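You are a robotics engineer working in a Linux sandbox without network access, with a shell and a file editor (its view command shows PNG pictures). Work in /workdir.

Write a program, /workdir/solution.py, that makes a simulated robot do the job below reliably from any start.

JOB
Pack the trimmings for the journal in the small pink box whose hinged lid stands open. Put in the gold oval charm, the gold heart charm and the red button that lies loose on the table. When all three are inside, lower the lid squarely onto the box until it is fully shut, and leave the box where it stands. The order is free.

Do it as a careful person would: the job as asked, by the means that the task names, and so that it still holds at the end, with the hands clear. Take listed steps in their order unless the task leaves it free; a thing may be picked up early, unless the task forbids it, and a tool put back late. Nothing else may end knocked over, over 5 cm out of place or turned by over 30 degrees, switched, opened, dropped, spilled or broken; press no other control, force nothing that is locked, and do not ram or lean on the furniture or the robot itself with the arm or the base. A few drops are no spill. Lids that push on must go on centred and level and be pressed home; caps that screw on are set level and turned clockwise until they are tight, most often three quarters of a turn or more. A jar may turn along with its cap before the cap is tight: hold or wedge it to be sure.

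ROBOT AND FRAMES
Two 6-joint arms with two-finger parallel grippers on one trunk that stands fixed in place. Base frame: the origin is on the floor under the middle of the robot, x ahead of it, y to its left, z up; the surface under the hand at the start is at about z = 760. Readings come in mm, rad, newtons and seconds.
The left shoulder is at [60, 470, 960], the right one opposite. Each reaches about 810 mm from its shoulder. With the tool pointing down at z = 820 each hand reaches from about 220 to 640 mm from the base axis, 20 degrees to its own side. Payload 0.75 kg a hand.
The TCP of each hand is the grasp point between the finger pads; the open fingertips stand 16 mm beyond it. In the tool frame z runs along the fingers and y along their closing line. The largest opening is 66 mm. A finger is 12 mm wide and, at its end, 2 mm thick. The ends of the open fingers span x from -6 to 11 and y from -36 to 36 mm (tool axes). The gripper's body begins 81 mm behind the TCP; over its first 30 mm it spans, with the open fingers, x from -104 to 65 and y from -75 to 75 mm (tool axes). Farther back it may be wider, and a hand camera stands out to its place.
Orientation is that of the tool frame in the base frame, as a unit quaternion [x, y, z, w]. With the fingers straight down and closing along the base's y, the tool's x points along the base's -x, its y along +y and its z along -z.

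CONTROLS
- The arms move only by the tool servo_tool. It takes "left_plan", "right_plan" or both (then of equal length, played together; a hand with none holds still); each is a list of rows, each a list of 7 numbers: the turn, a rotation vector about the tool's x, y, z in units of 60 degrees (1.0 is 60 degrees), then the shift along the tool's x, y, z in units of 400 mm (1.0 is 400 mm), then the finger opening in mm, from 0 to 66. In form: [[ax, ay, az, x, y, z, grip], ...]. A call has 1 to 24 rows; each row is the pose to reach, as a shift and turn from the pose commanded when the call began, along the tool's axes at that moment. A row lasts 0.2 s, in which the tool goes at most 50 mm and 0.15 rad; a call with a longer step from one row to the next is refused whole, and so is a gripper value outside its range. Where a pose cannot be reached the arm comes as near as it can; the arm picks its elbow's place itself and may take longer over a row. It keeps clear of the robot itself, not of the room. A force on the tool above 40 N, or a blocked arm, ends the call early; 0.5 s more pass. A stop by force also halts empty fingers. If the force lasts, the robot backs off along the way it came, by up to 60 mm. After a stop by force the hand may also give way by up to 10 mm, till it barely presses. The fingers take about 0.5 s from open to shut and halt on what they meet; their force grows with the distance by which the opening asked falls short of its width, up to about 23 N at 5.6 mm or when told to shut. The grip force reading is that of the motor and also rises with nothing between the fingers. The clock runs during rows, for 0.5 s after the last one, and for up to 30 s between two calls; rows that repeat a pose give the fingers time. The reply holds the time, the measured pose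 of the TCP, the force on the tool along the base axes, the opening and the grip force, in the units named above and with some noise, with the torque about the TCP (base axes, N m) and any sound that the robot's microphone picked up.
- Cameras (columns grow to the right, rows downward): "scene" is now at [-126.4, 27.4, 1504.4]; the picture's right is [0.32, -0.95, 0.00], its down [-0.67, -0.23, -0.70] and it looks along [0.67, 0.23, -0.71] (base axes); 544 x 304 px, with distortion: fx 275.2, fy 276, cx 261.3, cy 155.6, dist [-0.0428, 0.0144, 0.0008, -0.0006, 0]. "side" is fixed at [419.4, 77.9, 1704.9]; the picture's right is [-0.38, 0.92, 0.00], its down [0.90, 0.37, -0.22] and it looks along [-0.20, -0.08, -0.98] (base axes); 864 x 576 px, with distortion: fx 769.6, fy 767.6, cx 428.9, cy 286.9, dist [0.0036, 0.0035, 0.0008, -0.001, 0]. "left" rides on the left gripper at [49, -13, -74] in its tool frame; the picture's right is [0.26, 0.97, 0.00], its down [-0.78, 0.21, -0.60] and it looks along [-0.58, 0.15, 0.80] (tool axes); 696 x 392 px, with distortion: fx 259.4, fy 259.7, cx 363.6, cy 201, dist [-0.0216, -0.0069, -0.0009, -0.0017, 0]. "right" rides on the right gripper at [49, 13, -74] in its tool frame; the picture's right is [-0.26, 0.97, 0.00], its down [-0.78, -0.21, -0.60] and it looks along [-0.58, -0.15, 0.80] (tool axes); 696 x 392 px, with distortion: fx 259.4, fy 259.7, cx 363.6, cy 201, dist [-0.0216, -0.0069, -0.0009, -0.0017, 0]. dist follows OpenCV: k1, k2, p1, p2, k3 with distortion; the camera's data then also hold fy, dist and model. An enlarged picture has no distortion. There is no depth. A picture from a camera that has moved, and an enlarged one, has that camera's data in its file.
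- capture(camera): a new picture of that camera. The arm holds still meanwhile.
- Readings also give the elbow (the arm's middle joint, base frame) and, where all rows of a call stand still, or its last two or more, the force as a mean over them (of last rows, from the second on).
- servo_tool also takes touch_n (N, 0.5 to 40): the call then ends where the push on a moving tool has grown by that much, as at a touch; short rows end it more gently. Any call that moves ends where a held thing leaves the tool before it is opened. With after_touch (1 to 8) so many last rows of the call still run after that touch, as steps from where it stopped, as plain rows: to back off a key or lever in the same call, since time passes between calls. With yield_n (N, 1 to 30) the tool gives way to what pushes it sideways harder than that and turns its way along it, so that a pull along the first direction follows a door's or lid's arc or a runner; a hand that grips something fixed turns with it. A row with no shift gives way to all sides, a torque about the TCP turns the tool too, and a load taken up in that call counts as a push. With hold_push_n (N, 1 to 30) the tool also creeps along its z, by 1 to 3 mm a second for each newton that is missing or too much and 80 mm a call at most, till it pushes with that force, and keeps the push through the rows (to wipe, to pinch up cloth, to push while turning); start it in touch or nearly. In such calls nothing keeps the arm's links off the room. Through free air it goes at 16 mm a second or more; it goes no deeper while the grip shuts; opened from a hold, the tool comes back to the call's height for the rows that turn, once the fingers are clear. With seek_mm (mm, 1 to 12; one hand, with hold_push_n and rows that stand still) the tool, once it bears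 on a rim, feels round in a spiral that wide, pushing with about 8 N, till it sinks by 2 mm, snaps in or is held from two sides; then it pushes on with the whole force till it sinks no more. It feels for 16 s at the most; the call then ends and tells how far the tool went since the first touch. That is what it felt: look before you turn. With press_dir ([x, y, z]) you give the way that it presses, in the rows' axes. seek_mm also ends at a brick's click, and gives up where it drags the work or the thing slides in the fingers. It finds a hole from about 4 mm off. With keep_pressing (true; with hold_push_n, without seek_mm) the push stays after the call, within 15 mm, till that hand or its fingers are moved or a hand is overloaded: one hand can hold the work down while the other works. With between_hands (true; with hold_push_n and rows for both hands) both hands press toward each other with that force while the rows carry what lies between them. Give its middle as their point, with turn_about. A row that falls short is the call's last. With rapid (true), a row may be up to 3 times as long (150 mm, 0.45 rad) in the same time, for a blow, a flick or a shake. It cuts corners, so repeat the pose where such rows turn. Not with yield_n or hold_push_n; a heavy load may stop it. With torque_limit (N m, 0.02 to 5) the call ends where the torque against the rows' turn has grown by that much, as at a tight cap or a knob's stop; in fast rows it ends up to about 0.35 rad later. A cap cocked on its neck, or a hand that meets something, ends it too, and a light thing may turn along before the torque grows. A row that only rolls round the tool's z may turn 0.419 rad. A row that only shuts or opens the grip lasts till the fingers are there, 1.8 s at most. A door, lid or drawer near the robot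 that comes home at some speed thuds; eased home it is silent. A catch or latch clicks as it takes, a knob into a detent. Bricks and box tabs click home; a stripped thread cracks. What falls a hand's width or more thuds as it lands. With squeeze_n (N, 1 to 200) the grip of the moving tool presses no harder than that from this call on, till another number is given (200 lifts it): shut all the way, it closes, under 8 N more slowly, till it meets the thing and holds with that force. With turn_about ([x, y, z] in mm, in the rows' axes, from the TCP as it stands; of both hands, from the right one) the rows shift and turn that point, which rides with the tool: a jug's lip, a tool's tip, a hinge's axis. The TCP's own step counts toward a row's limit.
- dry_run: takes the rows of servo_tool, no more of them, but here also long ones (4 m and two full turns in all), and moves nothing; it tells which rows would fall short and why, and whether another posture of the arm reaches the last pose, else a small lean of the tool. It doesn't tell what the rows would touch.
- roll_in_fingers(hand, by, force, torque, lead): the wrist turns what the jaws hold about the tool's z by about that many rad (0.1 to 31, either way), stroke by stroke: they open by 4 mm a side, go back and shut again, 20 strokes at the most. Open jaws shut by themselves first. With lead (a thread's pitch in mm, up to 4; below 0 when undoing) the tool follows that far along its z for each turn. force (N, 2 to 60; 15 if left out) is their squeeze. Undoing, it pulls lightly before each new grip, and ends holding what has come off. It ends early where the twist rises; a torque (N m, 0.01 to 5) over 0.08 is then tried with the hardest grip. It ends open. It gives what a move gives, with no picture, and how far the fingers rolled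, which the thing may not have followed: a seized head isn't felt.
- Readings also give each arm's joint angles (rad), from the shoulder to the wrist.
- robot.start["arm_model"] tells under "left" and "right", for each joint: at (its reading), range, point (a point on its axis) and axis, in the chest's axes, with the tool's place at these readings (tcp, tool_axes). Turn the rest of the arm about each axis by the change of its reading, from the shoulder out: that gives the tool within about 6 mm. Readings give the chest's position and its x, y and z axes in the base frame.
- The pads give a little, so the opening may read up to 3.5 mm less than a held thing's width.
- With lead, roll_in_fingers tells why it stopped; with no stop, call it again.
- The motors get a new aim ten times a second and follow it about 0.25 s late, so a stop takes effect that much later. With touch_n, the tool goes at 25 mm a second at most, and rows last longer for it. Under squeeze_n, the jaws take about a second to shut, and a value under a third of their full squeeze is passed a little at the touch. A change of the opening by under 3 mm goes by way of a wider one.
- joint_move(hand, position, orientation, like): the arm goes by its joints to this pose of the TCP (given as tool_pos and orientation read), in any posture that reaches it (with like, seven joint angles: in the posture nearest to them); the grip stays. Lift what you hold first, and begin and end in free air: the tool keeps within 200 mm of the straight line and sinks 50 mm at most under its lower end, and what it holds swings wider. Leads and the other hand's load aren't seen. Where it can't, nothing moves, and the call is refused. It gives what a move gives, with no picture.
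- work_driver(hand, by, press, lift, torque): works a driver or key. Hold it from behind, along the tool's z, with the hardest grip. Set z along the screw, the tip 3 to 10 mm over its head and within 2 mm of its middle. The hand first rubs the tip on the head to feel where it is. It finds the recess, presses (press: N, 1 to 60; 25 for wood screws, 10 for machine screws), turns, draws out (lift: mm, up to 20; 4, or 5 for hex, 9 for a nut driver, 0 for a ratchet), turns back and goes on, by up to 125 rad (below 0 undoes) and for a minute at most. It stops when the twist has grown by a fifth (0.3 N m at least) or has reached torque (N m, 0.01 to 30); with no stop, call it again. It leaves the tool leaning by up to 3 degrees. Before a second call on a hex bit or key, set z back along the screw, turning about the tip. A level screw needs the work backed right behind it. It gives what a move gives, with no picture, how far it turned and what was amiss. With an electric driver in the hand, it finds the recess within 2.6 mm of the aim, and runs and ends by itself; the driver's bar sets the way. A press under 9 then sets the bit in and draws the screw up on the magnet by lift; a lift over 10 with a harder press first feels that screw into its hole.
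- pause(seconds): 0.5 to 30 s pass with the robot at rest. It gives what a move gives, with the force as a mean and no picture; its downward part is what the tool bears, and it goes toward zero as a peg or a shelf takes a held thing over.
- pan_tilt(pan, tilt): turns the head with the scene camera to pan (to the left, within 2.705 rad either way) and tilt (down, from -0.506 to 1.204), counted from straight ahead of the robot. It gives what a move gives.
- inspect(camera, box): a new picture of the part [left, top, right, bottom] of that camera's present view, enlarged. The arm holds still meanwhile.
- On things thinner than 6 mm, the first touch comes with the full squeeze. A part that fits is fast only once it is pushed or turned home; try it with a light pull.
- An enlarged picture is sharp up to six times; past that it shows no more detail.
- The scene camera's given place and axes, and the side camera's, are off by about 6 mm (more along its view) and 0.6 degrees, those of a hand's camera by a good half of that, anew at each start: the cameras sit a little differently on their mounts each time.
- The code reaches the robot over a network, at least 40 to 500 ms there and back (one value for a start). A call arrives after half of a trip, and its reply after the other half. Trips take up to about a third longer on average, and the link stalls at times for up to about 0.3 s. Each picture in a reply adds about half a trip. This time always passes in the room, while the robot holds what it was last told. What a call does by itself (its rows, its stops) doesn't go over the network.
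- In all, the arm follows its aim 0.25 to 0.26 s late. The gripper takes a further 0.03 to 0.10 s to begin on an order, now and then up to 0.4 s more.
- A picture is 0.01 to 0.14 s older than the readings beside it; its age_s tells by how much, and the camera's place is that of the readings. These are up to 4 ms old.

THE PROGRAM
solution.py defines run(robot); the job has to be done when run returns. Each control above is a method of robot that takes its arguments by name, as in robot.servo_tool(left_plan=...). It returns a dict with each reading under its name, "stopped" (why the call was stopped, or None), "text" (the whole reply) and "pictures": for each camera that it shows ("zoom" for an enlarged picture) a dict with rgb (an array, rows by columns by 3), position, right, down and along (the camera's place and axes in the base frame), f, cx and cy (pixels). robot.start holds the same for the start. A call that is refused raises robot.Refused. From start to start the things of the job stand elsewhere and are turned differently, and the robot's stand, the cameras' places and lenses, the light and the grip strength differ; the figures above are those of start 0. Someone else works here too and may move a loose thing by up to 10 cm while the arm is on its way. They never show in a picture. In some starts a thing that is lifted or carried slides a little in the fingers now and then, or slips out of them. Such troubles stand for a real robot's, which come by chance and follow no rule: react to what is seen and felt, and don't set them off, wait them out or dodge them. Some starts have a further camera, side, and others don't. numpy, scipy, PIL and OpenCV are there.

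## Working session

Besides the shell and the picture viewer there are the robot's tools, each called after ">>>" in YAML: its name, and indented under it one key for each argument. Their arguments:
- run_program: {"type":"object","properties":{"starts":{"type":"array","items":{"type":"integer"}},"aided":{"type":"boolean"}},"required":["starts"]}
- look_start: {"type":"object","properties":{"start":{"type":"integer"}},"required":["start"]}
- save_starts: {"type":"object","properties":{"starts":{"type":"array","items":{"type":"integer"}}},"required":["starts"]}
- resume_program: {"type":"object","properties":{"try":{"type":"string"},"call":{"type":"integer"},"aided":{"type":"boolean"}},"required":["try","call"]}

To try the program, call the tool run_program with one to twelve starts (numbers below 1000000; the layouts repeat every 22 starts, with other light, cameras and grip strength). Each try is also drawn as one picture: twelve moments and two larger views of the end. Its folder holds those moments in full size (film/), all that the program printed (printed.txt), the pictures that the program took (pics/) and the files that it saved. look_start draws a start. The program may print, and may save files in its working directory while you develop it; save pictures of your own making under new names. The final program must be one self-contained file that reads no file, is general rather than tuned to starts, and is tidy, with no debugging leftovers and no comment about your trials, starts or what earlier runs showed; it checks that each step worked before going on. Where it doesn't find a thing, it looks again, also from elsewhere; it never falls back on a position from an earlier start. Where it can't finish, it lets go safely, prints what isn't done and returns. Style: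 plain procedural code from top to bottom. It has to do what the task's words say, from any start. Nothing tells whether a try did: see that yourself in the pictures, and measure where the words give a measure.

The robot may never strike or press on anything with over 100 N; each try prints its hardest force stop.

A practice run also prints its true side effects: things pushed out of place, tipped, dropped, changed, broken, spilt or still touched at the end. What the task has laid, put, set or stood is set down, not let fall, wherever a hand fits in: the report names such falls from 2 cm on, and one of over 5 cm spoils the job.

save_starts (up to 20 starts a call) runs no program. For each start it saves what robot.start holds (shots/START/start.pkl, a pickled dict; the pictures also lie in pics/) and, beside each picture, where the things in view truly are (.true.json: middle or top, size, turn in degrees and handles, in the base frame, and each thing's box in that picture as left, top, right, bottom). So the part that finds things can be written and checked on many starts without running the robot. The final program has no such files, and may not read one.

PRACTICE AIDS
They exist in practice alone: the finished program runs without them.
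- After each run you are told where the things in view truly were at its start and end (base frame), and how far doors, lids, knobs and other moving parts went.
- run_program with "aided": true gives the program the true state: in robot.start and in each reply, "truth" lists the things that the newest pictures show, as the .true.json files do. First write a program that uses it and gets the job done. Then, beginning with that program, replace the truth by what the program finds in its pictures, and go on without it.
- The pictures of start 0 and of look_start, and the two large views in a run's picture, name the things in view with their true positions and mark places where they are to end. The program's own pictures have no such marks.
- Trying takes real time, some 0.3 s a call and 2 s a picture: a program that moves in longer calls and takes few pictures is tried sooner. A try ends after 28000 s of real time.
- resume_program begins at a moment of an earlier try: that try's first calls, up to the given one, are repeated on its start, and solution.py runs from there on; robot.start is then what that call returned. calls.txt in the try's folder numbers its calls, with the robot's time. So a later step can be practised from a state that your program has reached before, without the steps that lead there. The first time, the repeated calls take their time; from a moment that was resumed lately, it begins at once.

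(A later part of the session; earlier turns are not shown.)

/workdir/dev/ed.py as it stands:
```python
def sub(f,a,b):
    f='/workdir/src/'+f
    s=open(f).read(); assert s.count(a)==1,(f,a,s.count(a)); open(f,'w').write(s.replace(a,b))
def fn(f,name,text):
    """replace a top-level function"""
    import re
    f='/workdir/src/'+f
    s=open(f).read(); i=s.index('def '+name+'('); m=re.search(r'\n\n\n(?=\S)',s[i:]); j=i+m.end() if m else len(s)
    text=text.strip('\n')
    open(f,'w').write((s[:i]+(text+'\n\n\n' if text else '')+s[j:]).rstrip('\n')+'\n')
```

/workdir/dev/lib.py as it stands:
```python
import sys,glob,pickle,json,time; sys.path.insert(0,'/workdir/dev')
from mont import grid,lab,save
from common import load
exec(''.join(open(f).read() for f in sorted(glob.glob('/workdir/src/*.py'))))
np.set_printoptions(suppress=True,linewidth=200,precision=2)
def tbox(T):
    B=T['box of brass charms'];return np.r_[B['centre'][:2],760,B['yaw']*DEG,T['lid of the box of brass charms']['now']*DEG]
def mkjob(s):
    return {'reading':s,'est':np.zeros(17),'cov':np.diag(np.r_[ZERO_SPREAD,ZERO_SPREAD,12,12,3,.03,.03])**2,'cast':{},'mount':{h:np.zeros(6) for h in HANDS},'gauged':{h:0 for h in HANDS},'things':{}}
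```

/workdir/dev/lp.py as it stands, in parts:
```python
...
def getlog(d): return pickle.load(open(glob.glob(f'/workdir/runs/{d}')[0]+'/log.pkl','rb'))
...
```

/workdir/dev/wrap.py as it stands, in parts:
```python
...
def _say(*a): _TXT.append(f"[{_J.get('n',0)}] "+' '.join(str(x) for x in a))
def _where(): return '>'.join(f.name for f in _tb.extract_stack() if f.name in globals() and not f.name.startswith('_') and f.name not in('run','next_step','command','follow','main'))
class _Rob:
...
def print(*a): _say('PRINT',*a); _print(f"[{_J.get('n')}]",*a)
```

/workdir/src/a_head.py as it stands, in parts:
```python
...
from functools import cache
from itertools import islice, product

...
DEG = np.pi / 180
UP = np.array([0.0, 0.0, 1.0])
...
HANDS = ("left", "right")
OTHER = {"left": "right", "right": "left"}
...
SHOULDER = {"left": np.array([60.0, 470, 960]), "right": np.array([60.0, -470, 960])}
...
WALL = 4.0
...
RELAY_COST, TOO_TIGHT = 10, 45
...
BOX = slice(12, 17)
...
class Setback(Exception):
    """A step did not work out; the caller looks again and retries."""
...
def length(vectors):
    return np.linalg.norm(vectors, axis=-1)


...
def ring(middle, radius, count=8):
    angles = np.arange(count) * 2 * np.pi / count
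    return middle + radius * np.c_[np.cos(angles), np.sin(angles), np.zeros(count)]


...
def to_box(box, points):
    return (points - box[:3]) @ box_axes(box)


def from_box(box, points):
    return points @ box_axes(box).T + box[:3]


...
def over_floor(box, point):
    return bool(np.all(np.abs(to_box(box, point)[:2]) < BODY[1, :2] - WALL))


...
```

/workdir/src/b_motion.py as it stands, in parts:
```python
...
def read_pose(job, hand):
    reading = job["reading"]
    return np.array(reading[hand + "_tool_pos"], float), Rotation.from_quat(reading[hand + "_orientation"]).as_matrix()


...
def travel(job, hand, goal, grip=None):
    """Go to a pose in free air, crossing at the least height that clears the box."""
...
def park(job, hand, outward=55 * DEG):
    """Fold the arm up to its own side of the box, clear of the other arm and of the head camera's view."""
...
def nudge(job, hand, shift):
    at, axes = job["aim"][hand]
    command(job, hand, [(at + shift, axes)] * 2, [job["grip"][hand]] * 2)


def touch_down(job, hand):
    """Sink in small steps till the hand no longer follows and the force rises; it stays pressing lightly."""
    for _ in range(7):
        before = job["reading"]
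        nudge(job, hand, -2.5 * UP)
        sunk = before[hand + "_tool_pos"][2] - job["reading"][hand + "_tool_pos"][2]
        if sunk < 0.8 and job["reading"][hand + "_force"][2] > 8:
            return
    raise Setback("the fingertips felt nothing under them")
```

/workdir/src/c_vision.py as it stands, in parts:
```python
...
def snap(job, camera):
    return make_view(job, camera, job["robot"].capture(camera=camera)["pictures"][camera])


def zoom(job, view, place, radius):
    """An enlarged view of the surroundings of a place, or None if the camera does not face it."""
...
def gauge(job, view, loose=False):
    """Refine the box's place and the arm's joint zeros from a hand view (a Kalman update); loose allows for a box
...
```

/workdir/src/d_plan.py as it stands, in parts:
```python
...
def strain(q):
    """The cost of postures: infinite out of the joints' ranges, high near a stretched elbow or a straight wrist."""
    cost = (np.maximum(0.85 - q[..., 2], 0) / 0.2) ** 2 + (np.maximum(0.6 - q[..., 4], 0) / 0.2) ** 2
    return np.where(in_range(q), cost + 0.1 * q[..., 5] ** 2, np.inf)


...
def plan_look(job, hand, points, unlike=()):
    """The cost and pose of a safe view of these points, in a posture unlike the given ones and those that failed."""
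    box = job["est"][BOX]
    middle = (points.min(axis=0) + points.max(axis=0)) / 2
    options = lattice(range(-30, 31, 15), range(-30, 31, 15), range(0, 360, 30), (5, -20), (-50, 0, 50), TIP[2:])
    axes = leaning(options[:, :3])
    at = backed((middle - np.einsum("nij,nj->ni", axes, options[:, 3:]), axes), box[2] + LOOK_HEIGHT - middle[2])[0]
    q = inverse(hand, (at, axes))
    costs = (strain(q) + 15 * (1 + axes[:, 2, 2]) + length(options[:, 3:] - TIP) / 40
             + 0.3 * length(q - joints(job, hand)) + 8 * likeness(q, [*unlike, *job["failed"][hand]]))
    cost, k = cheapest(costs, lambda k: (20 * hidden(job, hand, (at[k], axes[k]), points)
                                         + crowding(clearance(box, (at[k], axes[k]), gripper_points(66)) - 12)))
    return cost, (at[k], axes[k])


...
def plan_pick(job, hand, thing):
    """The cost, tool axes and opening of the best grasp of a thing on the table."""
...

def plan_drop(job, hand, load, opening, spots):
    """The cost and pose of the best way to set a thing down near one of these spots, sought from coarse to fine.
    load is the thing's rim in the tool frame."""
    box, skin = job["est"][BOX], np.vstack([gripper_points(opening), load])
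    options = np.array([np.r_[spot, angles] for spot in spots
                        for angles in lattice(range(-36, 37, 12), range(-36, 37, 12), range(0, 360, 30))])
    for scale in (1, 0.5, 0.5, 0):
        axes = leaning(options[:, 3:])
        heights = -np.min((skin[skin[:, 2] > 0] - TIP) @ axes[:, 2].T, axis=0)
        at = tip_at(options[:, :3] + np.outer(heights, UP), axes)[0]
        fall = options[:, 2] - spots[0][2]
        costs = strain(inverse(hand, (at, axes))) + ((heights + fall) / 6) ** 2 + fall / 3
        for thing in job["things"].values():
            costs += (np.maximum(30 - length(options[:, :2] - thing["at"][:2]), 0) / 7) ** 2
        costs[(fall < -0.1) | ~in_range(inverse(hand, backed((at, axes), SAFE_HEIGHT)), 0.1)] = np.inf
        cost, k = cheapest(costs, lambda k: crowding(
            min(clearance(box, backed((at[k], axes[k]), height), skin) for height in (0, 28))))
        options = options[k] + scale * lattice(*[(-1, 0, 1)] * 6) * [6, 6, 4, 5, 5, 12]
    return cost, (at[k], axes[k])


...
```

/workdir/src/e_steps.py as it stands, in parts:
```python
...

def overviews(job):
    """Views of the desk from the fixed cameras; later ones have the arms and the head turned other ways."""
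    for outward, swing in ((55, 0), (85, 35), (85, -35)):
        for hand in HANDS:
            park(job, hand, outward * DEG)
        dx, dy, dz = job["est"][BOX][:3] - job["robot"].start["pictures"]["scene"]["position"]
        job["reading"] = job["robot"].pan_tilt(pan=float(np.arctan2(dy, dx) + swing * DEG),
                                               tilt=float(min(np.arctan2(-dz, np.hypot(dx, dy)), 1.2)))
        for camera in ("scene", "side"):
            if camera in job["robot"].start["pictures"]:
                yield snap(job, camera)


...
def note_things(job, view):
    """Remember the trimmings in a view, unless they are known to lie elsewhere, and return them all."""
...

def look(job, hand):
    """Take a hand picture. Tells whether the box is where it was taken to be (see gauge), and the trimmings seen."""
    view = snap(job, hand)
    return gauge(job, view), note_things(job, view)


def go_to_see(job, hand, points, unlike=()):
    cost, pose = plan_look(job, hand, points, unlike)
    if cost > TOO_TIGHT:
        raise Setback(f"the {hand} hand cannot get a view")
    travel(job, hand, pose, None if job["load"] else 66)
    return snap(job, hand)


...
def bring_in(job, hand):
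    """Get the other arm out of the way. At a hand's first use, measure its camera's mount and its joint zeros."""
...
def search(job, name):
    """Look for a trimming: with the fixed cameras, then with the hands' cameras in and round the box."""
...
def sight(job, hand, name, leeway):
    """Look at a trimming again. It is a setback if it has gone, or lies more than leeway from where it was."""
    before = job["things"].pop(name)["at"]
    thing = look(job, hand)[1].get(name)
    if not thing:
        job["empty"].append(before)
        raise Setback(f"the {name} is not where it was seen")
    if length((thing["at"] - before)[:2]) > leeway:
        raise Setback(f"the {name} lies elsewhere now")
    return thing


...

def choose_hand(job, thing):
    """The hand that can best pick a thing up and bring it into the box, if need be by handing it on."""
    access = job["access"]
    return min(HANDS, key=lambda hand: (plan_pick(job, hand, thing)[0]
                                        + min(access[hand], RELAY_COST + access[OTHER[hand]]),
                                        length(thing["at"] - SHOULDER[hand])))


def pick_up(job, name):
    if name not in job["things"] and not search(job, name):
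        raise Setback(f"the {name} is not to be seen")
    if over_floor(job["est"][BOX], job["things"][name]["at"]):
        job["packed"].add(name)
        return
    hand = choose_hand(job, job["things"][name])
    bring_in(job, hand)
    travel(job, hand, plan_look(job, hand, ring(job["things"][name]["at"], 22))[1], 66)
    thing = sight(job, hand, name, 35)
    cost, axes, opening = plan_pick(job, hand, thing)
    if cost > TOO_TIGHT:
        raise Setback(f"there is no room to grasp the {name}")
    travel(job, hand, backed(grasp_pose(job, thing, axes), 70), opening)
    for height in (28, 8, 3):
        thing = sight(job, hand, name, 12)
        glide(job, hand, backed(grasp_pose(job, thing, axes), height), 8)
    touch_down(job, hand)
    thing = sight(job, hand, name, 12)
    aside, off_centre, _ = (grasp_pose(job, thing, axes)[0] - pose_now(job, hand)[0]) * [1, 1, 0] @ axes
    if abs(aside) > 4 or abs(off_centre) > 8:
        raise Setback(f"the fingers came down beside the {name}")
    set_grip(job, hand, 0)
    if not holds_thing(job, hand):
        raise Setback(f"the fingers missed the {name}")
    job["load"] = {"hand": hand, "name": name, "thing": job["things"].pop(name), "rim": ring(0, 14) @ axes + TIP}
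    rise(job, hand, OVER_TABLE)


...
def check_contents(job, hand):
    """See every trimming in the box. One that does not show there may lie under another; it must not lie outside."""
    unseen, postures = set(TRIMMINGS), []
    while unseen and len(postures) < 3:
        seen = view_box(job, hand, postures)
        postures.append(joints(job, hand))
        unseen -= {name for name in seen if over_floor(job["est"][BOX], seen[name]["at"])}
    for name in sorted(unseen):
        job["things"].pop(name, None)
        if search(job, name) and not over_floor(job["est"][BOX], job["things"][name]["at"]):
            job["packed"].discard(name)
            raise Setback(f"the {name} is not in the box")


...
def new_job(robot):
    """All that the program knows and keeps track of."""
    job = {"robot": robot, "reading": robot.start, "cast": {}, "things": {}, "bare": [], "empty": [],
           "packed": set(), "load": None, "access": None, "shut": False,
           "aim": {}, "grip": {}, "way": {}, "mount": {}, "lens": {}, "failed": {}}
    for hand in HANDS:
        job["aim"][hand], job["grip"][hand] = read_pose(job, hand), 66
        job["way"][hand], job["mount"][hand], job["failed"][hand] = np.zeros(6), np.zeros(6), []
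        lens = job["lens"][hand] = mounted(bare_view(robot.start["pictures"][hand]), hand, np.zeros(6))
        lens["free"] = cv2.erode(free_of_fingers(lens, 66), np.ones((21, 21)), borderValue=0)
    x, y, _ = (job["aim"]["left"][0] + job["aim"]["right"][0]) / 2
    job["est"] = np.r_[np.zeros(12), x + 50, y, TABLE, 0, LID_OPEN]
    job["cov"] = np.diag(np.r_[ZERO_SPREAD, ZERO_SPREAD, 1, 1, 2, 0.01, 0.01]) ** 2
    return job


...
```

>>> run_program:
  starts: [0,9,12]
  aided: true

```text
start 0: the program crashed; ended at 218 s after 126 calls; force stops 0; side effects: none; picture: runs/007_start0/film.png
truly, at the start (base frame, mm): oval charm middle [373.0, 187.0, 761.0], turned -171.0 degrees; box of brass charms middle [414.0, -7.0, 778.0], turned 68.0 degrees; heart charm middle [461.0, -195.0, 761.0], turned 48.0 degrees; button middle [404.0, -151.0, 762.0], turned 116.0 degrees; lid of the box of brass charms middle [359.0, 16.0, 842.0], turned to 105.0 degrees (shut 0.0, open 105.0); square acrylic block middle [552.0, -172.0, 770.0], turned -77.0 degrees; long lettering stamp middle [552.0, -172.0, 764.0], turned 103.0 degrees; ink pad lid middle [614.0, -278.0, 766.0], turned -4.0 degrees; pink ledger card middle [616.0, 33.0, 763.0], turned -82.0 degrees; black ink pad middle [659.0, -159.0, 771.0], turned -74.0 degrees; scrap paper sheet middle [656.0, 72.0, 763.0], its own corners [[522.0, 219.0, 763.0], [565.0, -104.0, 763.0], [789.0, -74.0, 763.0], [746.0, 249.0, 763.0]], 100% lying open; small monogram stamp middle [728.0, -199.0, 764.0], turned -106.0 degrees; grey pear stamp middle [740.0, -245.0, 765.0], turned -90.0 degrees
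truly, at the end (base frame, mm): oval charm middle [410.0, -36.0, 765.0], turned 79.0 degrees; box of brass charms middle [414.0, -7.0, 778.0], turned 68.0 degrees; heart charm middle [416.0, 1.0, 765.0], turned -167.0 degrees; button middle [414.0, 20.0, 768.0], turned -164.0 degrees; lid of the box of brass charms middle [359.0, 16.0, 842.0], turned to 105.0 degrees (shut 0.0, open 105.0); square acrylic block middle [552.0, -172.0, 770.0], turned -77.0 degrees; long lettering stamp middle [552.0, -172.0, 764.0], turned 103.0 degrees; pink ledger card middle [616.0, 33.0, 763.0], turned -82.0 degrees; black ink pad middle [659.0, -159.0, 771.0], turned -74.0 degrees; scrap paper sheet middle [656.0, 72.0, 763.0], its own corners [[522.0, 219.0, 763.0], [565.0, -104.0, 763.0], [789.0, -74.0, 763.0], [746.0, 249.0, 763.0]], 100% lying open; ink pad lid middle [614.0, -278.0, 766.0], turned -4.0 degrees; small monogram stamp middle [728.0, -199.0, 764.0], turned -106.0 degrees; craft mat middle [749.0, 66.0, 761.0], turned -90.0 degrees; postcard lettering stamp middle [771.0, -147.0, 764.0], turned -165.0 degrees; grey pear stamp middle [740.0, -245.0, 765.0], turned -90.0 degrees; pink label stamp middle [797.0, -196.0, 765.0], turned 147.0 degrees
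truly, parts that move: lid of the box of brass charms turns from 0 (shut) to 105 (open) degrees: 105 at the start, 105 to 105 on the way, 105 at the end; heat tool switch slides from 0 (shut) to 12 (open) mm: 0 at the start, 0 to 0 on the way, 0 at the end
[96] Setback: the button lies elsewhere now
Traceback (most recent call last):
  File "solution.py", line 1311, in run
    try: _run(_Rob(robot))
         ~~~~^^^^^^^^^^^^^
  File "solution.py", line 1252, in run
    work_on(job, task)
    ~~~~~~~^^^^^^^^^^^
  File "solution.py", line 1218, in work_on
    shut_lid(job)
    ~~~~~~~~^^^^^
  File "solution.py", line 1169, in shut_lid
    cost, settings, hand = min((plan_lid(job, hand) + (hand,) for hand in HANDS), key=lambda plan: plan[0])
                           ~~~^^^^^^^^^^^^^^^^^^^^^^^^^^^^^^^^^^^^^^^^^^^^^^^^^^^^^^^^^^^^^^^^^^^^^^^^^^^^^
  File "solution.py", line 1169, in <genexpr>
    cost, settings, hand = min((plan_lid(job, hand) + (hand,) for hand in HANDS), key=lambda plan: plan[0])
                                ~~~~~~~~^^^^^^^^^^^
  File "solution.py", line 1288, in g
    t=_time.time(); r=f(*a,**k); _J['dt']=_time.time()-t; after(r,*a,**k); return r
                                                          ~~~~~^^^^^^^^^^
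  File "solution.py", line 1306, in <lambda>
    _spy('plan_lid',lambda r,job,hand:_say('   plan_lid',hand,'%.1f'%r[0],r[1]*[57.3,57.3,57.3,1]))
                                                                          ~~~~^~~~~~~~~~~~~~~~~~~
ValueError: operands could not be broadcast together with shapes (5,) (4,)

start 9: the program crashed; ended at 235 s after 133 calls; force stops 0; side effects: none; picture: runs/007_start9/film.png
truly, at the start (base frame, mm): oval charm middle [377.0, 147.0, 761.0], turned 65.0 degrees; box of brass charms middle [449.0, -10.0, 778.0], turned 64.0 degrees; heart charm middle [396.0, -170.0, 761.0], turned -1.0 degrees; button middle [333.0, -112.0, 762.0], turned -39.0 degrees; lid of the box of brass charms middle [395.0, 16.0, 842.0], turned to 105.0 degrees (shut 0.0, open 105.0); square acrylic block middle [552.0, -272.0, 770.0], turned -77.0 degrees; long lettering stamp middle [552.0, -272.0, 764.0], turned 103.0 degrees; pink ledger card middle [615.0, -67.0, 763.0], turned -82.0 degrees; scrap paper sheet middle [655.0, -28.0, 763.0], its own corners [[522.0, 119.0, 763.0], [565.0, -204.0, 763.0], [789.0, -174.0, 763.0], [746.0, 149.0, 763.0]], 100% lying open; black ink pad middle [659.0, -259.0, 771.0], turned -74.0 degrees
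truly, at the end (base frame, mm): oval charm middle [434.0, -23.0, 765.0], turned 60.0 degrees; box of brass charms middle [449.0, -10.0, 778.0], turned 64.0 degrees; heart charm middle [457.0, 17.0, 765.0], turned -41.0 degrees; button middle [458.0, -11.0, 766.0], turned -100.0 degrees; lid of the box of brass charms middle [396.0, 16.0, 842.0], turned to 105.0 degrees (shut 0.0, open 105.0); pink ledger card middle [615.0, -67.0, 763.0], turned -82.0 degrees; scrap paper sheet middle [655.0, -28.0, 763.0], its own corners [[522.0, 119.0, 763.0], [565.0, -204.0, 763.0], [789.0, -174.0, 763.0], [746.0, 149.0, 763.0]], 100% lying open; square acrylic block middle [552.0, -272.0, 770.0], turned -77.0 degrees; long lettering stamp middle [552.0, -272.0, 764.0], turned 103.0 degrees; black ink pad middle [659.0, -259.0, 771.0], turned -74.0 degrees; craft mat middle [748.0, -34.0, 761.0], turned -90.0 degrees; 11 Janvier 1896 date stamp middle [744.0, 184.0, 769.0], turned -80.0 degrees; ink pad lid middle [614.0, -378.0, 766.0], turned -4.0 degrees; small monogram stamp middle [728.0, -299.0, 764.0], turned -106.0 degrees; postcard lettering stamp middle [771.0, -247.0, 764.0], turned -165.0 degrees; manila tag middle [535.0, 705.0, 760.0], turned -82.0 degrees
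truly, parts that move: lid of the box of brass charms turns from 0 (shut) to 105 (open) degrees: 105 at the start, 105 to 105 on the way, 105 at the end
Traceback (most recent call last):
  File "solution.py", line 1311, in run
    try: _run(_Rob(robot))
         ~~~~^^^^^^^^^^^^^
  File "solution.py", line 1252, in run
    work_on(job, task)
    ~~~~~~~^^^^^^^^^^^
  File "solution.py", line 1218, in work_on
    shut_lid(job)
    ~~~~~~~~^^^^^
  File "solution.py", line 1169, in shut_lid
    cost, settings, hand = min((plan_lid(job, hand) + (hand,) for hand in HANDS), key=lambda plan: plan[0])
                           ~~~^^^^^^^^^^^^^^^^^^^^^^^^^^^^^^^^^^^^^^^^^^^^^^^^^^^^^^^^^^^^^^^^^^^^^^^^^^^^^
  File "solution.py", line 1169, in <genexpr>
    cost, settings, hand = min((plan_lid(job, hand) + (hand,) for hand in HANDS), key=lambda plan: plan[0])
                                ~~~~~~~~^^^^^^^^^^^
  File "solution.py", line 1288, in g
    t=_time.time(); r=f(*a,**k); _J['dt']=_time.time()-t; after(r,*a,**k); return r
                                                          ~~~~~^^^^^^^^^^
  File "solution.py", line 1306, in <lambda>
    _spy('plan_lid',lambda r,job,hand:_say('   plan_lid',hand,'%.1f'%r[0],r[1]*[57.3,57.3,57.3,1]))
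                                                                          ~~~~^~~~~~~~~~~~~~~~~~~
ValueError: operands could not be broadcast together with shapes (5,) (4,)

start 12: the program crashed; ended at 362 s after 184 calls; force stops 3, the hardest at 40 N; side effects: none; picture: runs/007_start12/film.png
truly, at the start (base frame, mm): oval charm middle [337.0, 162.0, 761.0], turned -87.0 degrees; box of brass charms middle [366.0, 72.0, 778.0], turned 16.0 degrees; heart charm middle [365.0, -160.0, 761.0], turned -55.0 degrees; button middle [409.0, -134.0, 762.0], turned 34.0 degrees; lid of the box of brass charms middle [349.0, 129.0, 842.0], turned to 105.0 degrees (shut 0.0, open 105.0); square acrylic block middle [552.0, -172.0, 770.0], turned -77.0 degrees; long lettering stamp middle [552.0, -172.0, 764.0], turned 103.0 degrees; ink pad lid middle [614.0, -278.0, 766.0], turned -4.0 degrees; pink ledger card middle [616.0, 33.0, 763.0], turned -82.0 degrees; black ink pad middle [659.0, -159.0, 771.0], turned -74.0 degrees; scrap paper sheet middle [656.0, 72.0, 763.0], its own corners [[522.0, 219.0, 763.0], [565.0, -104.0, 763.0], [789.0, -74.0, 763.0], [746.0, 249.0, 763.0]], 100% lying open
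truly, at the end (base frame, mm): oval charm middle [399.0, 76.0, 768.0], turned -1.0 degrees; box of brass charms middle [365.0, 72.0, 778.0], turned 16.0 degrees; heart charm middle [363.0, 78.0, 765.0], turned 51.0 degrees; button middle [384.0, 87.0, 766.0], turned 57.0 degrees; lid of the box of brass charms middle [348.0, 130.0, 842.0], turned to 105.0 degrees (shut 0.0, open 105.0); pink ledger card middle [616.0, 33.0, 763.0], turned -82.0 degrees; square acrylic block middle [552.0, -172.0, 770.0], turned -77.0 degrees; long lettering stamp middle [552.0, -172.0, 764.0], turned 103.0 degrees; scrap paper sheet middle [656.0, 72.0, 763.0], its own corners [[522.0, 219.0, 763.0], [565.0, -104.0, 763.0], [789.0, -74.0, 763.0], [746.0, 249.0, 763.0]], 100% lying open; white tag middle [540.0, -610.0, 760.0], turned -96.0 degrees; black ink pad middle [659.0, -159.0, 771.0], turned -74.0 degrees; heat tool switch middle [660.0, -621.0, 820.0], slid to 0.0 (shut 0.0, open 12.0); ink pad lid middle [614.0, -278.0, 766.0], turned -4.0 degrees; craft mat middle [749.0, 66.0, 761.0], turned -90.0 degrees; heat tool middle [660.0, -608.0, 788.0], turned -90.0 degrees; heat tool cord middle [462.0, -796.0, 765.0]
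truly, parts that move: lid of the box of brass charms turns from 0 (shut) to 105 (open) degrees: 105 at the start, 105 to 105 on the way, 105 at the end; heat tool switch slides from 0 (shut) to 12 (open) mm: 0 at the start, 0 to 0 on the way, 0 at the end
[24] Setback: the oval charm is not where it was seen
[45] Setback: the left arm stopped short: stopped in row 1 (left hand): the force on the tool passed its limit at 40 N (the readings are from after the stop); the commanded pose is now the measured one
[63] Setback: the left arm stopped short: stopped in row 1 (left hand): the force on the tool passed its limit at 40 N (the readings are from after the stop); the commanded pose is now the measured one
[154] Setback: the left arm stopped short: stopped in row 1 (left hand): the force on the tool passed its limit at 40 N (the readings are from after the stop); the commanded pose is now the measured one
Traceback (most recent call last):
  File "solution.py", line 1311, in run
    try: _run(_Rob(robot))
         ~~~~^^^^^^^^^^^^^
  File "solution.py", line 1252, in run
    work_on(job, task)
    ~~~~~~~^^^^^^^^^^^
  File "solution.py", line 1218, in work_on
    shut_lid(job)
    ~~~~~~~~^^^^^
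  File "solution.py", line 1169, in shut_lid
    cost, settings, hand = min((plan_lid(job, hand) + (hand,) for hand in HANDS), key=lambda plan: plan[0])
                           ~~~^^^^^^^^^^^^^^^^^^^^^^^^^^^^^^^^^^^^^^^^^^^^^^^^^^^^^^^^^^^^^^^^^^^^^^^^^^^^^
  File "solution.py", line 1169, in <genexpr>
    cost, settings, hand = min((plan_lid(job, hand) + (hand,) for hand in HANDS), key=lambda plan: plan[0])
                                ~~~~~~~~^^^^^^^^^^^
  File "solution.py", line 1288, in g
    t=_time.time(); r=f(*a,**k); _J['dt']=_time.time()-t; after(r,*a,**k); return r
                                                          ~~~~~^^^^^^^^^^
  File "solution.py", line 1306, in <lambda>
    _spy('plan_lid',lambda r,job,hand:_say('   plan_lid',hand,'%.1f'%r[0],r[1]*[57.3,57.3,57.3,1]))
                                                                          ~~~~^~~~~~~~~~~~~~~~~~~
ValueError: operands could not be broadcast together with shapes (5,) (4,)
```

```bash
cd /workdir; sed -i 's/r\[1\]\*\[57.3,57.3,57.3,1\]/r[1]*[57.3,57.3,57.3,57.3,1]/' dev/wrap.py; wc -l src/*; cd dev; python - <<'E'
from lp import *
L=getlog('007_start12')
for n0 in (45,63,154):
  for n in (n0-1,n0):
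    k,w,r,st=L[n]
    if k!='servo_tool': k,w,r,st=L[n-1]
    print(n,w,r['t'],r['left_force'],r['left_joint angles'],np.array(st['kw']['left_plan'][0])*[60,60,60,400,400,400,1])
R=[]
for d in glob.glob('/workdir/runs/00[67]*'):
  for k,w,r,st in getlog(d.split('/')[-1])[:200]:
    if k=='servo_tool':
      h=list(st['kw'])[0][:-5];R.append((r[h+'_joint angles'][3],length(np.array(r[h+'_force']))))
R=np.array(R)
for lo in np.arange(.4,1.3,.1):
  r=R[(R[:,0]>lo)&(R[:,0]<lo+.1),1]
  if len(r):print(round(lo,1),len(r),np.percentile(r,[50,90,100]))
E
sed -n '/^\[2[2-4]\]/p' ../runs/007_start12/trace.txt | cut -c1-180; sed -n '/^\[9[3-6]\].*seen/p' ../runs/007_start0/trace.txt | cut -c1-180; python lp.py 007_start12 3 0.8 22-24 170-184
```

```text
  202 src/a_head.py
  146 src/b_motion.py
  330 src/c_vision.py
  201 src/d_plan.py
  379 src/e_steps.py
 1258 total
44 work_on>pick_up>touch_down>nudge 94.4 [0.3, -0.2, 19.8] [0.686, 0.342, 0.0, 2.192, 0.052, 0.597, 0.813] [ 0.    0.    0.   -0.07  0.04  2.5  39.  ]
45 work_on>pick_up>set_grip 96.0 [-3.4, 3.7, 1.7] [0.684, 0.342, 0.0, 2.192, 0.047, 0.604, 0.813] [0. 0. 0. 0. 0. 0. 0.]
62 work_on>pick_up>touch_down>nudge 126.6 [-1.0, 1.2, 20.8] [0.7, 0.335, 0.0, 2.204, 0.059, 0.588, -2.318] [ 0.    0.    0.    0.07 -0.04  2.5  38.  ]
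63 work_on>pick_up>set_grip 128.1 [1.5, -0.2, 5.1] [0.695, 0.335, 0.0, 2.206, 0.052, 0.597, -2.32] [0. 0. 0. 0. 0. 0. 0.]
153 work_on>pick_up>touch_down>nudge 300.0 [-7.6, 7.2, 16.1] [0.686, 0.344, 0.0, 2.19, 0.054, 0.599, 0.831] [ 0.    0.    0.   -0.04  0.05  2.5  38.  ]
154 work_on>pick_up>set_grip 301.7 [-3.8, 3.4, 0.3] [0.688, 0.344, 0.0, 2.19, 0.045, 0.602, 0.836] [0. 0. 0. 0. 0. 0. 0.]
0.4 3 [32.15 33.42 33.74]
0.5 5 [31.12 35.57 36.01]
0.6 15 [16.39 34.39 37.37]
0.7 48 [26.17 33.49 36.03]
0.8 24 [25.79 31.45 33.48]
0.9 43 [24.88 29.44 32.02]
1.0 40 [22.83 27.08 29.53]
1.1 37 [20.5  25.48 26.73]
1.2 45 [ 9.41 21.88 24.6 ]
[22]    gauge {} True share 0.78 [369.5  77.8 759.5  17.2 105.5] [ 0.3  0.1  0.1 -3.1  0.1  2.9]
[22]    seen left oval [339.4 168.3] [26.9 18.9] m0.2;
[23] work_on>pick_up>glide l 7 tip(box) [  1.6 107.9  29.3] err [-0.4  0.9 -0.9] dq [ 0.8 -0.7  5.6  5.6 -7.6 -4.6] F [-8.1, 6.1, 5.9] g 46.0 clr 25 lid 105.0
[24]    gauge {} None share None [369.5  77.8 759.5  17.2 105.5] [ 0.3  0.1  0.1 -3.1  0.1  2.9]
[24]    seen left
[24] PRINT Setback: the oval charm is not where it was seen
[94]    seen right butt [ 400.5 -149.9] [21.5 20.8] m0.0; hear [ 525.5 -208. ] [27.7 21.9] m3.1;
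[96]    seen right butt [ 438.3 -225. ] [22.2 19.8] m0.4;
```

View /workdir/dev/m.png

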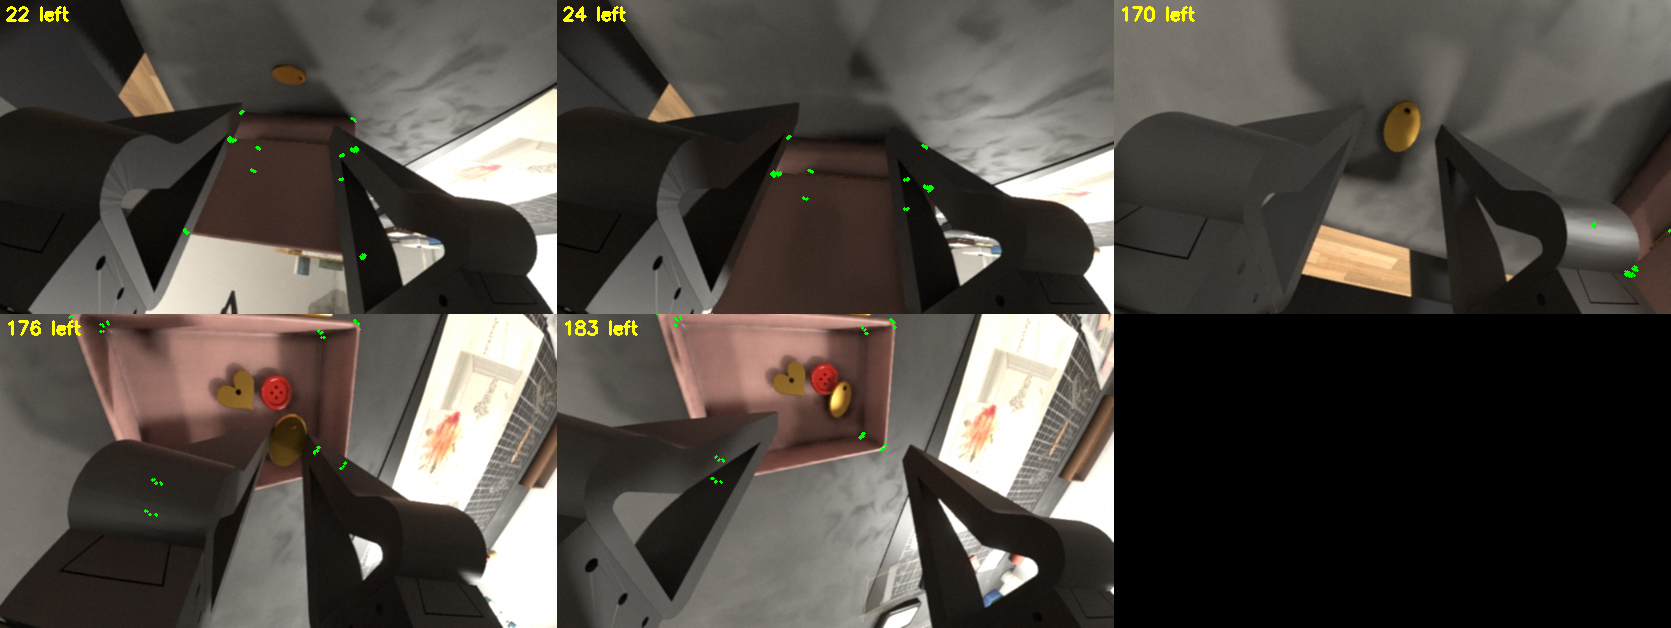

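```bash
cd /workdir; grep -h -B1 -A4 'touch_down' runs/007_start12/trace.txt runs/007_start9/trace.txt | grep -v 'gauge\|seen\|PRINT\|TEXT' | sed 's/(array.*),)//; s/err.*F \[/F [/; s/work_on>pick_up//' | cut -c1-120 | head -60
```

```text
[40] >glide l 1 tip(box) [ -2.9 192.9   3.5] F [-0.4, -2.1, 5.5] g 39.2 clr 35 lid 105.0
[41] >touch_down l  tip(box) [ -2.6 192.5   1. ] F [2.0, -2.7, 5.7] g 39.2 0.0
[42] >touch_down l  tip(box) [ -2.8 192.7   0.1] F [2.8, -2.2, 13.1] g 38.8 0.0
[43] >touch_down l  tip(box) [ -2.7 192.5   0.1] F [0.3, -0.2, 19.8] g 39.2 1.2
--
[58] >glide l 1 tip(box) [ -2.6 190.2   4. ] F [2.7, -2.0, 5.9] g 38.0 clr 31 lid 105.0
[59] >touch_down l  tip(box) [ -2.5 190.4   1.5] F [3.6, -2.2, 5.7] g 38.0 0.0
[60] >touch_down l  tip(box) [ -2.9 190.7   0. ] F [1.1, 0.0, 11.0] g 38.4 0.9
[61] >touch_down l  tip(box) [ -2.8 190.4  -0.1] F [-1.0, 1.2, 20.8] g 38.8 1.4
--
[90] >glide r 1 tip(box) [ -64.  -217.4    2.9] F [-8.7, -11.0, 4.0] g 42.0 clr 61 lid 105.0
[91] >touch_down r  tip(box) [ -63.5 -217.1    1.6] F [-7.3, -7.5, 5.6] g 42.0 0.1
[92] >touch_down r  tip(box) [ -63.4 -217.1   -0.3] F [-7.1, -7.9, 6.7] g 42.4 0.4
[93] >touch_down r  tip(box) [ -63.2 -216.9   -0.4] F [-7.5, -8.7, 10.7] g 42.4 1.7
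[95]  r (0,) tip(box) [ -62.  -216.9   -0.3] F [-4.8, -6.7, 9.2] g 21.6 27.2
[96] >rise>glide r 2 tip(box) [ -63.2 -217.3   14.7] F [5.1, 3.7, -10.7] g 21.6 clr 73 lid 105.0
--
[118] >glide r 1 tip(box) [ -16.8 -210.8    2.4] F [-1.9, -2.3, 4.3] g 40.0 clr 61 lid 105.0
[119] >touch_down r  tip(box) [ -17.9 -211.1   -0.1] F [-3.2, -4.8, 5.3] g 40.0 0.0
[120] >touch_down r  tip(box) [ -17.9 -211.1   -0.3] F [-0.4, -2.8, 7.6] g 40.0 0.0
[121] >touch_down r  tip(box) [ -17.8 -211.1   -0.4] F [0.5, 0.1, 13.5] g 40.0 0.2
[123]  r (0,) tip(box) [ -17.7 -210.2   -0.4] F [3.7, 1.4, 13.0] g 20.8 26.9
[124] >rise>glide r 2 tip(box) [ -15.8 -209.5   16.1] F [1.9, 0.0, -9.3] g 20.8 clr 74 lid 105.0
--
[149] >glide l 1 tip(box) [ -4.1 191.8   3.4] F [-9.1, 7.6, 4.2] g 38.0 clr 35 lid 105.0
[150] >touch_down l  tip(box) [ -4.1 191.1   0.8] F [-4.8, 6.4, 5.1] g 38.0 0.1
[151] >touch_down l  tip(box) [ -3.8 190.7  -0.4] F [-6.6, 5.3, 8.4] g 38.4 1.0
[152] >touch_down l  tip(box) [ -3.7 190.6  -0.4] F [-7.6, 7.2, 16.1] g 38.8 2.2
--
[167] >glide l 1 tip(box) [ -1.9 192.7   2.8] F [-3.6, 3.3, 4.8] g 39.2 clr 19 lid 105.0
[168] >touch_down l  tip(box) [ -1.5 191.9   0.3] F [-2.4, 1.8, 7.4] g 38.8 0.0
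[169] >touch_down l  tip(box) [ -1.5 191.5   0.2] F [-5.8, 3.9, 16.5] g 38.0 0.0
[171]  l (0,) tip(box) [ -0.3 190.    0.2] F [-0.7, 1.2, 17.1] g 16.8 26.8
[172] >rise>glide l 2 tip(box) [ -1.3 189.2  17.8] F [-0.8, 1.2, -10.1] g 16.8 clr 32 lid 105.0
--
[23] >glide l 1 tip(box) [109.5 136.5   3.4] F [0.9, -1.8, 5.7] g 38.1 clr 13 lid 105.0
[24] >touch_down l  tip(box) [109.7 136.4   0.7] F [1.5, -1.5, 6.1] g 38.1 0.0
[25] >touch_down l  tip(box) [109.6 136.3   0.1] F [-2.2, 2.8, 12.0] g 38.1 0.1
[27]  l (0,) tip(box) [110.  134.8   0. ] F [1.2, 0.0, 12.5] g 16.6 33.0
[28] >rise>glide l 2 tip(box) [110.1 138.5  15.6] F [9.3, -8.0, -8.8] g 16.6 clr 18 lid 105.0
--
[61] >glide r 1 tip(box) [-67.4 124.    5.4] F [-0.9, -0.5, 4.2] g 38.1 clr 20 lid 105.0
[62] >touch_down r  tip(box) [-67.  124.1   4.5] F [-0.1, 0.0, 4.9] g 38.1 0.1
[63] >touch_down r  tip(box) [-67.3 124.2   1.7] F [-0.4, 1.0, 4.9] g 38.1 0.0
[64] >touch_down r  tip(box) [-67.  124.2   1.6] F [-2.9, -3.9, 10.8] g 38.2 1.2
[66]  r (0,) tip(box) [-66.5 123.2   1.6] F [0.6, 3.4, 10.8] g 16.6 32.9
[67] >rise>glide r 2 tip(box) [-69.7 127.9  14.5] F [5.9, 14.7, -8.5] g 16.6 clr 21 lid 105.0
--
[89] >glide r 1 tip(box) [-168.7  -23.1    2.9] F [1.8, 1.4, 5.6] g 40.6 clr 56 lid 105.0
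[90] >touch_down r  tip(box) [-169.   -22.4    0.1] F [-0.2, -0.6, 6.1] g 40.6 0.1
[91] >touch_down r  tip(box) [-168.9  -22.5   -0.1] F [-1.2, -1.8, 10.4] g 40.8 0.7
[93]  r (0,) tip(box) [-169.1  -23.    -0.1] F [-3.2, -3.3, 10.6] g 21.6 33.0
[94] >rise>glide r 2 tip(box) [-167.3  -23.3   19.4] F [-0.9, 0.8, -10.3] g 21.6 clr 57 lid 105.0
--
[116] >glide r 1 tip(box) [-143.5   64.3    3.2] F [-2.2, -1.1, 4.9] g 39.7 clr 18 lid 105.0
[117] >touch_down r  tip(box) [-143.    63.6    0.6] F [0.8, 1.7, 5.4] g 39.7 0.1
[118] >touch_down r  tip(box) [-143.2   63.6    0. ] F [-2.3, -0.5, 10.5] g 39.7 0.5
[120]  r (0,) tip(box) [-144.9   60.6    0.1] F [-1.3, -4.8, 11.6] g 20.3 32.6
[121] >rise>glide r 2 tip(box) [-143.3   60.6   18.7] F [0.2, 0.5, -8.4] g 20.3 clr 21 lid 105.0
```

```bash
cd /workdir/dev; python - <<'E'
from ed import *
fn('b_motion.py','touch_down','''
def touch_down(job, hand):
    """Sink in small steps till the hand no longer follows and the force rises, then ease off to a light touch."""
    for _ in range(12):
        before = read_pose(job, hand)[0]
        nudge(job, hand, -1.5 * UP)
        if (before - read_pose(job, hand)[0])[2] < 0.8 and job["reading"][hand + "_force"][2] > 8.5:
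            break
    else:
        raise Setback("the fingertips felt nothing under them")
    for _ in range(3):
        press = job["reading"][hand + "_force"][2]
        if press > 5:
            nudge(job, hand, (press - 1) / 3 * UP)
''')
fn('e_steps.py','search','''
def scan(job):
    """Look the desk over, a view at a time: with the fixed cameras, then with the hands in and round the box."""
    box = job["est"][BOX].copy()
    yield
    for camera, place in product(fixed_cameras(job), [box[:3], *ring(box[:3], 200, 6)]):
        for hand in HANDS:
            park(job, hand)
        close = zoom(job, snap(job, camera), place, 170)
        if close:
            yield note_things(job, close)
    near = from_box(box, np.array([(0, 0, WALL), (0, 85, 0), (110, 0, 0), (0, -90, 0), (-110, 0, 0)]))
    for place in [*near, *ring(box[:3], 220)]:
        able = [hand for hand in HANDS if job["access"][hand] < np.inf]
        hand = min(able or HANDS, key=lambda hand: length(place - SHOULDER[hand]))
        if plan_look(job, hand, ring(place, 30))[0] < TOO_TIGHT:
            bring_in(job, hand)
            yield note_things(job, go_to_see(job, hand, ring(place, 30)))


def locate(job, name):
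    """Find a trimming and confirm it from close above. Gives the hand that did so, which is the one to take it."""
    for _ in scan(job):
        postures = []
        while name in job["things"] and len(postures) < 3:
            hand = choose_hand(job, job["things"][name])
            bring_in(job, hand)
            place = job["things"].pop(name)["at"]
            view = go_to_see(job, hand, ring(place, 22), postures)
            postures.append(view["joints"])
            gauge(job, view)
            if name in note_things(job, view) and length(job["things"][name]["at"] - place) < 25:
                return hand
    return None
''')
fn('e_steps.py','overviews','''
def fixed_cameras(job):
    return [camera for camera in ("scene", "side") if camera in job["robot"].start["pictures"]]


def overviews(job):
    """Views of the desk from the fixed cameras; later ones have the arms and the head turned other ways."""
    for outward, swing in ((55, 0), (85, 35), (85, -35)):
        for hand in HANDS:
            park(job, hand, outward * DEG)
        dx, dy, dz = job["est"][BOX][:3] - job["robot"].start["pictures"]["scene"]["position"]
        job["reading"] = job["robot"].pan_tilt(pan=float(np.arctan2(dy, dx) + swing * DEG),
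                                               tilt=float(min(np.arctan2(-dz, np.hypot(dx, dy)), 1.2)))
        for camera in fixed_cameras(job):
            yield snap(job, camera)
''')
sub('e_steps.py','''        job["empty"].append(before)
''','')
sub('e_steps.py',''' "empty": [],''','')
fn('e_steps.py','sight','''
def sight(job, hand, name):
    """Look at a trimming again on the way down to it."""
    before = job["things"].pop(name)["at"]
    thing = look(job, hand).get(name)
    if not thing or length(thing["at"] - before) > 12:
        raise Setback(f"the {name} is not where it was seen")
    return thing
''')
fn('e_steps.py','look','''
def look(job, hand):
    """Take a hand picture, refine the estimates by what it shows of the box, and return the trimmings seen."""
    view = snap(job, hand)
    gauge(job, view)
    return note_things(job, view)
''')
fn('e_steps.py','choose_hand','')
sub('d_plan.py','def plan_drop(','''def choose_hand(job, thing):
    """The hand that can best pick a thing up and bring it into the box, if need be by handing it on."""
    def cost(hand):
        if over_floor(job["est"][BOX], thing["at"]):
            return job["access"][hand]
        return plan_pick(job, hand, thing)[0] + min(job["access"][hand], RELAY_COST + job["access"][OTHER[hand]])
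    return min(HANDS, key=lambda hand: (cost(hand), length(thing["at"] - SHOULDER[hand])))


def plan_drop(''')
sub('e_steps.py','''    if name not in job["things"] and not search(job, name):
        raise Setback(f"the {name} is not to be seen")
    if over_floor(job["est"][BOX], job["things"][name]["at"]):
        job["packed"].add(name)
        return
    hand = choose_hand(job, job["things"][name])
    bring_in(job, hand)
    travel(job, hand, plan_look(job, hand, ring(job["things"][name]["at"], 22))[1], 66)
    thing = sight(job, hand, name, 35)
''','''    hand = locate(job, name)
    if not hand:
        raise Setback(f"the {name} is not to be seen")
    thing = job["things"][name]
    if over_floor(job["est"][BOX], thing["at"]):
        job["packed"].add(name)
        return
''')
s=open('../src/e_steps.py').read().replace('sight(job, hand, name, 12)','sight(job, hand, name)').replace('if search(job, name) and','if locate(job, name) and');open('../src/e_steps.py','w').write(s)
sub('a_head.py','from itertools import islice, product','from itertools import product')
sub('d_plan.py','''            costs += (np.maximum(30 - length(options[:, :2] - thing["at"][:2]), 0) / 7) ** 2
''','''            costs += np.minimum((np.maximum(32 - length(options[:, :2] - thing["at"][:2]), 0) / 4) ** 2, 7)
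''')
sub('d_plan.py','''((heights + fall) / 6) ** 2 + fall / 3
''','''((heights + fall) / 6) ** 2 + fall / 3
        costs += np.abs(to_box(box, options[:, :3])[:, 0]) < 20
''')
sub('d_plan.py','''    load is the thing's rim in the tool frame."""''','''    The ends of the box are filled first. load is the thing's rim in the tool frame."""''')
sub('d_plan.py','''    costs = (strain(q) + 15 *''','''    costs = (3 * strain(q) + 15 *''')
sub('d_plan.py','''cost + 0.1 * q[..., 5] ** 2''','''cost + 0.04 * q[..., 5] ** 2''')
sub('d_plan.py','''np.maximum(0.85 - q''','''np.maximum(0.9 - q''')
E
sed -i "s/not in('run','next_step'/not in('run','work_on'/" wrap.py; ./build.sh wrap
cat > summ.py <<'E'
import sys,glob,re
for d in sorted(glob.glob(f'/workdir/runs/{sys.argv[1]}*')):
    t=open(d+'/trace.txt').read().split('\n')
    clr=[(int(m[1]),l) for l in t if (m:=re.search(r'clr (-?\d+)',l)) and 'lead_lid' not in l and 'shut_lid>view_box' not in l]
    g=[l for l in t if ' gauge' in l]
    c=min(clr)
    print(d.split('_')[-1],'search',[l.split()[2] for l in t if 'search_box' in l],'gauge F',[l.split()[0] for l in g if '} False' in l],'minclr',c[0],' '.join(c[1].split()[:2]),'sounds',[(l.split()[0],l.split()[3]) for l in t if 'TEXT' in l],'lid',re.findall(r'(-?[\d.]+) *\] \[',g[-1]),'scan',sum('scan' in l for l in t),'highcarry',sum('plan_carry 0' in l for l in t))
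E
```

```text
1334 lines
```

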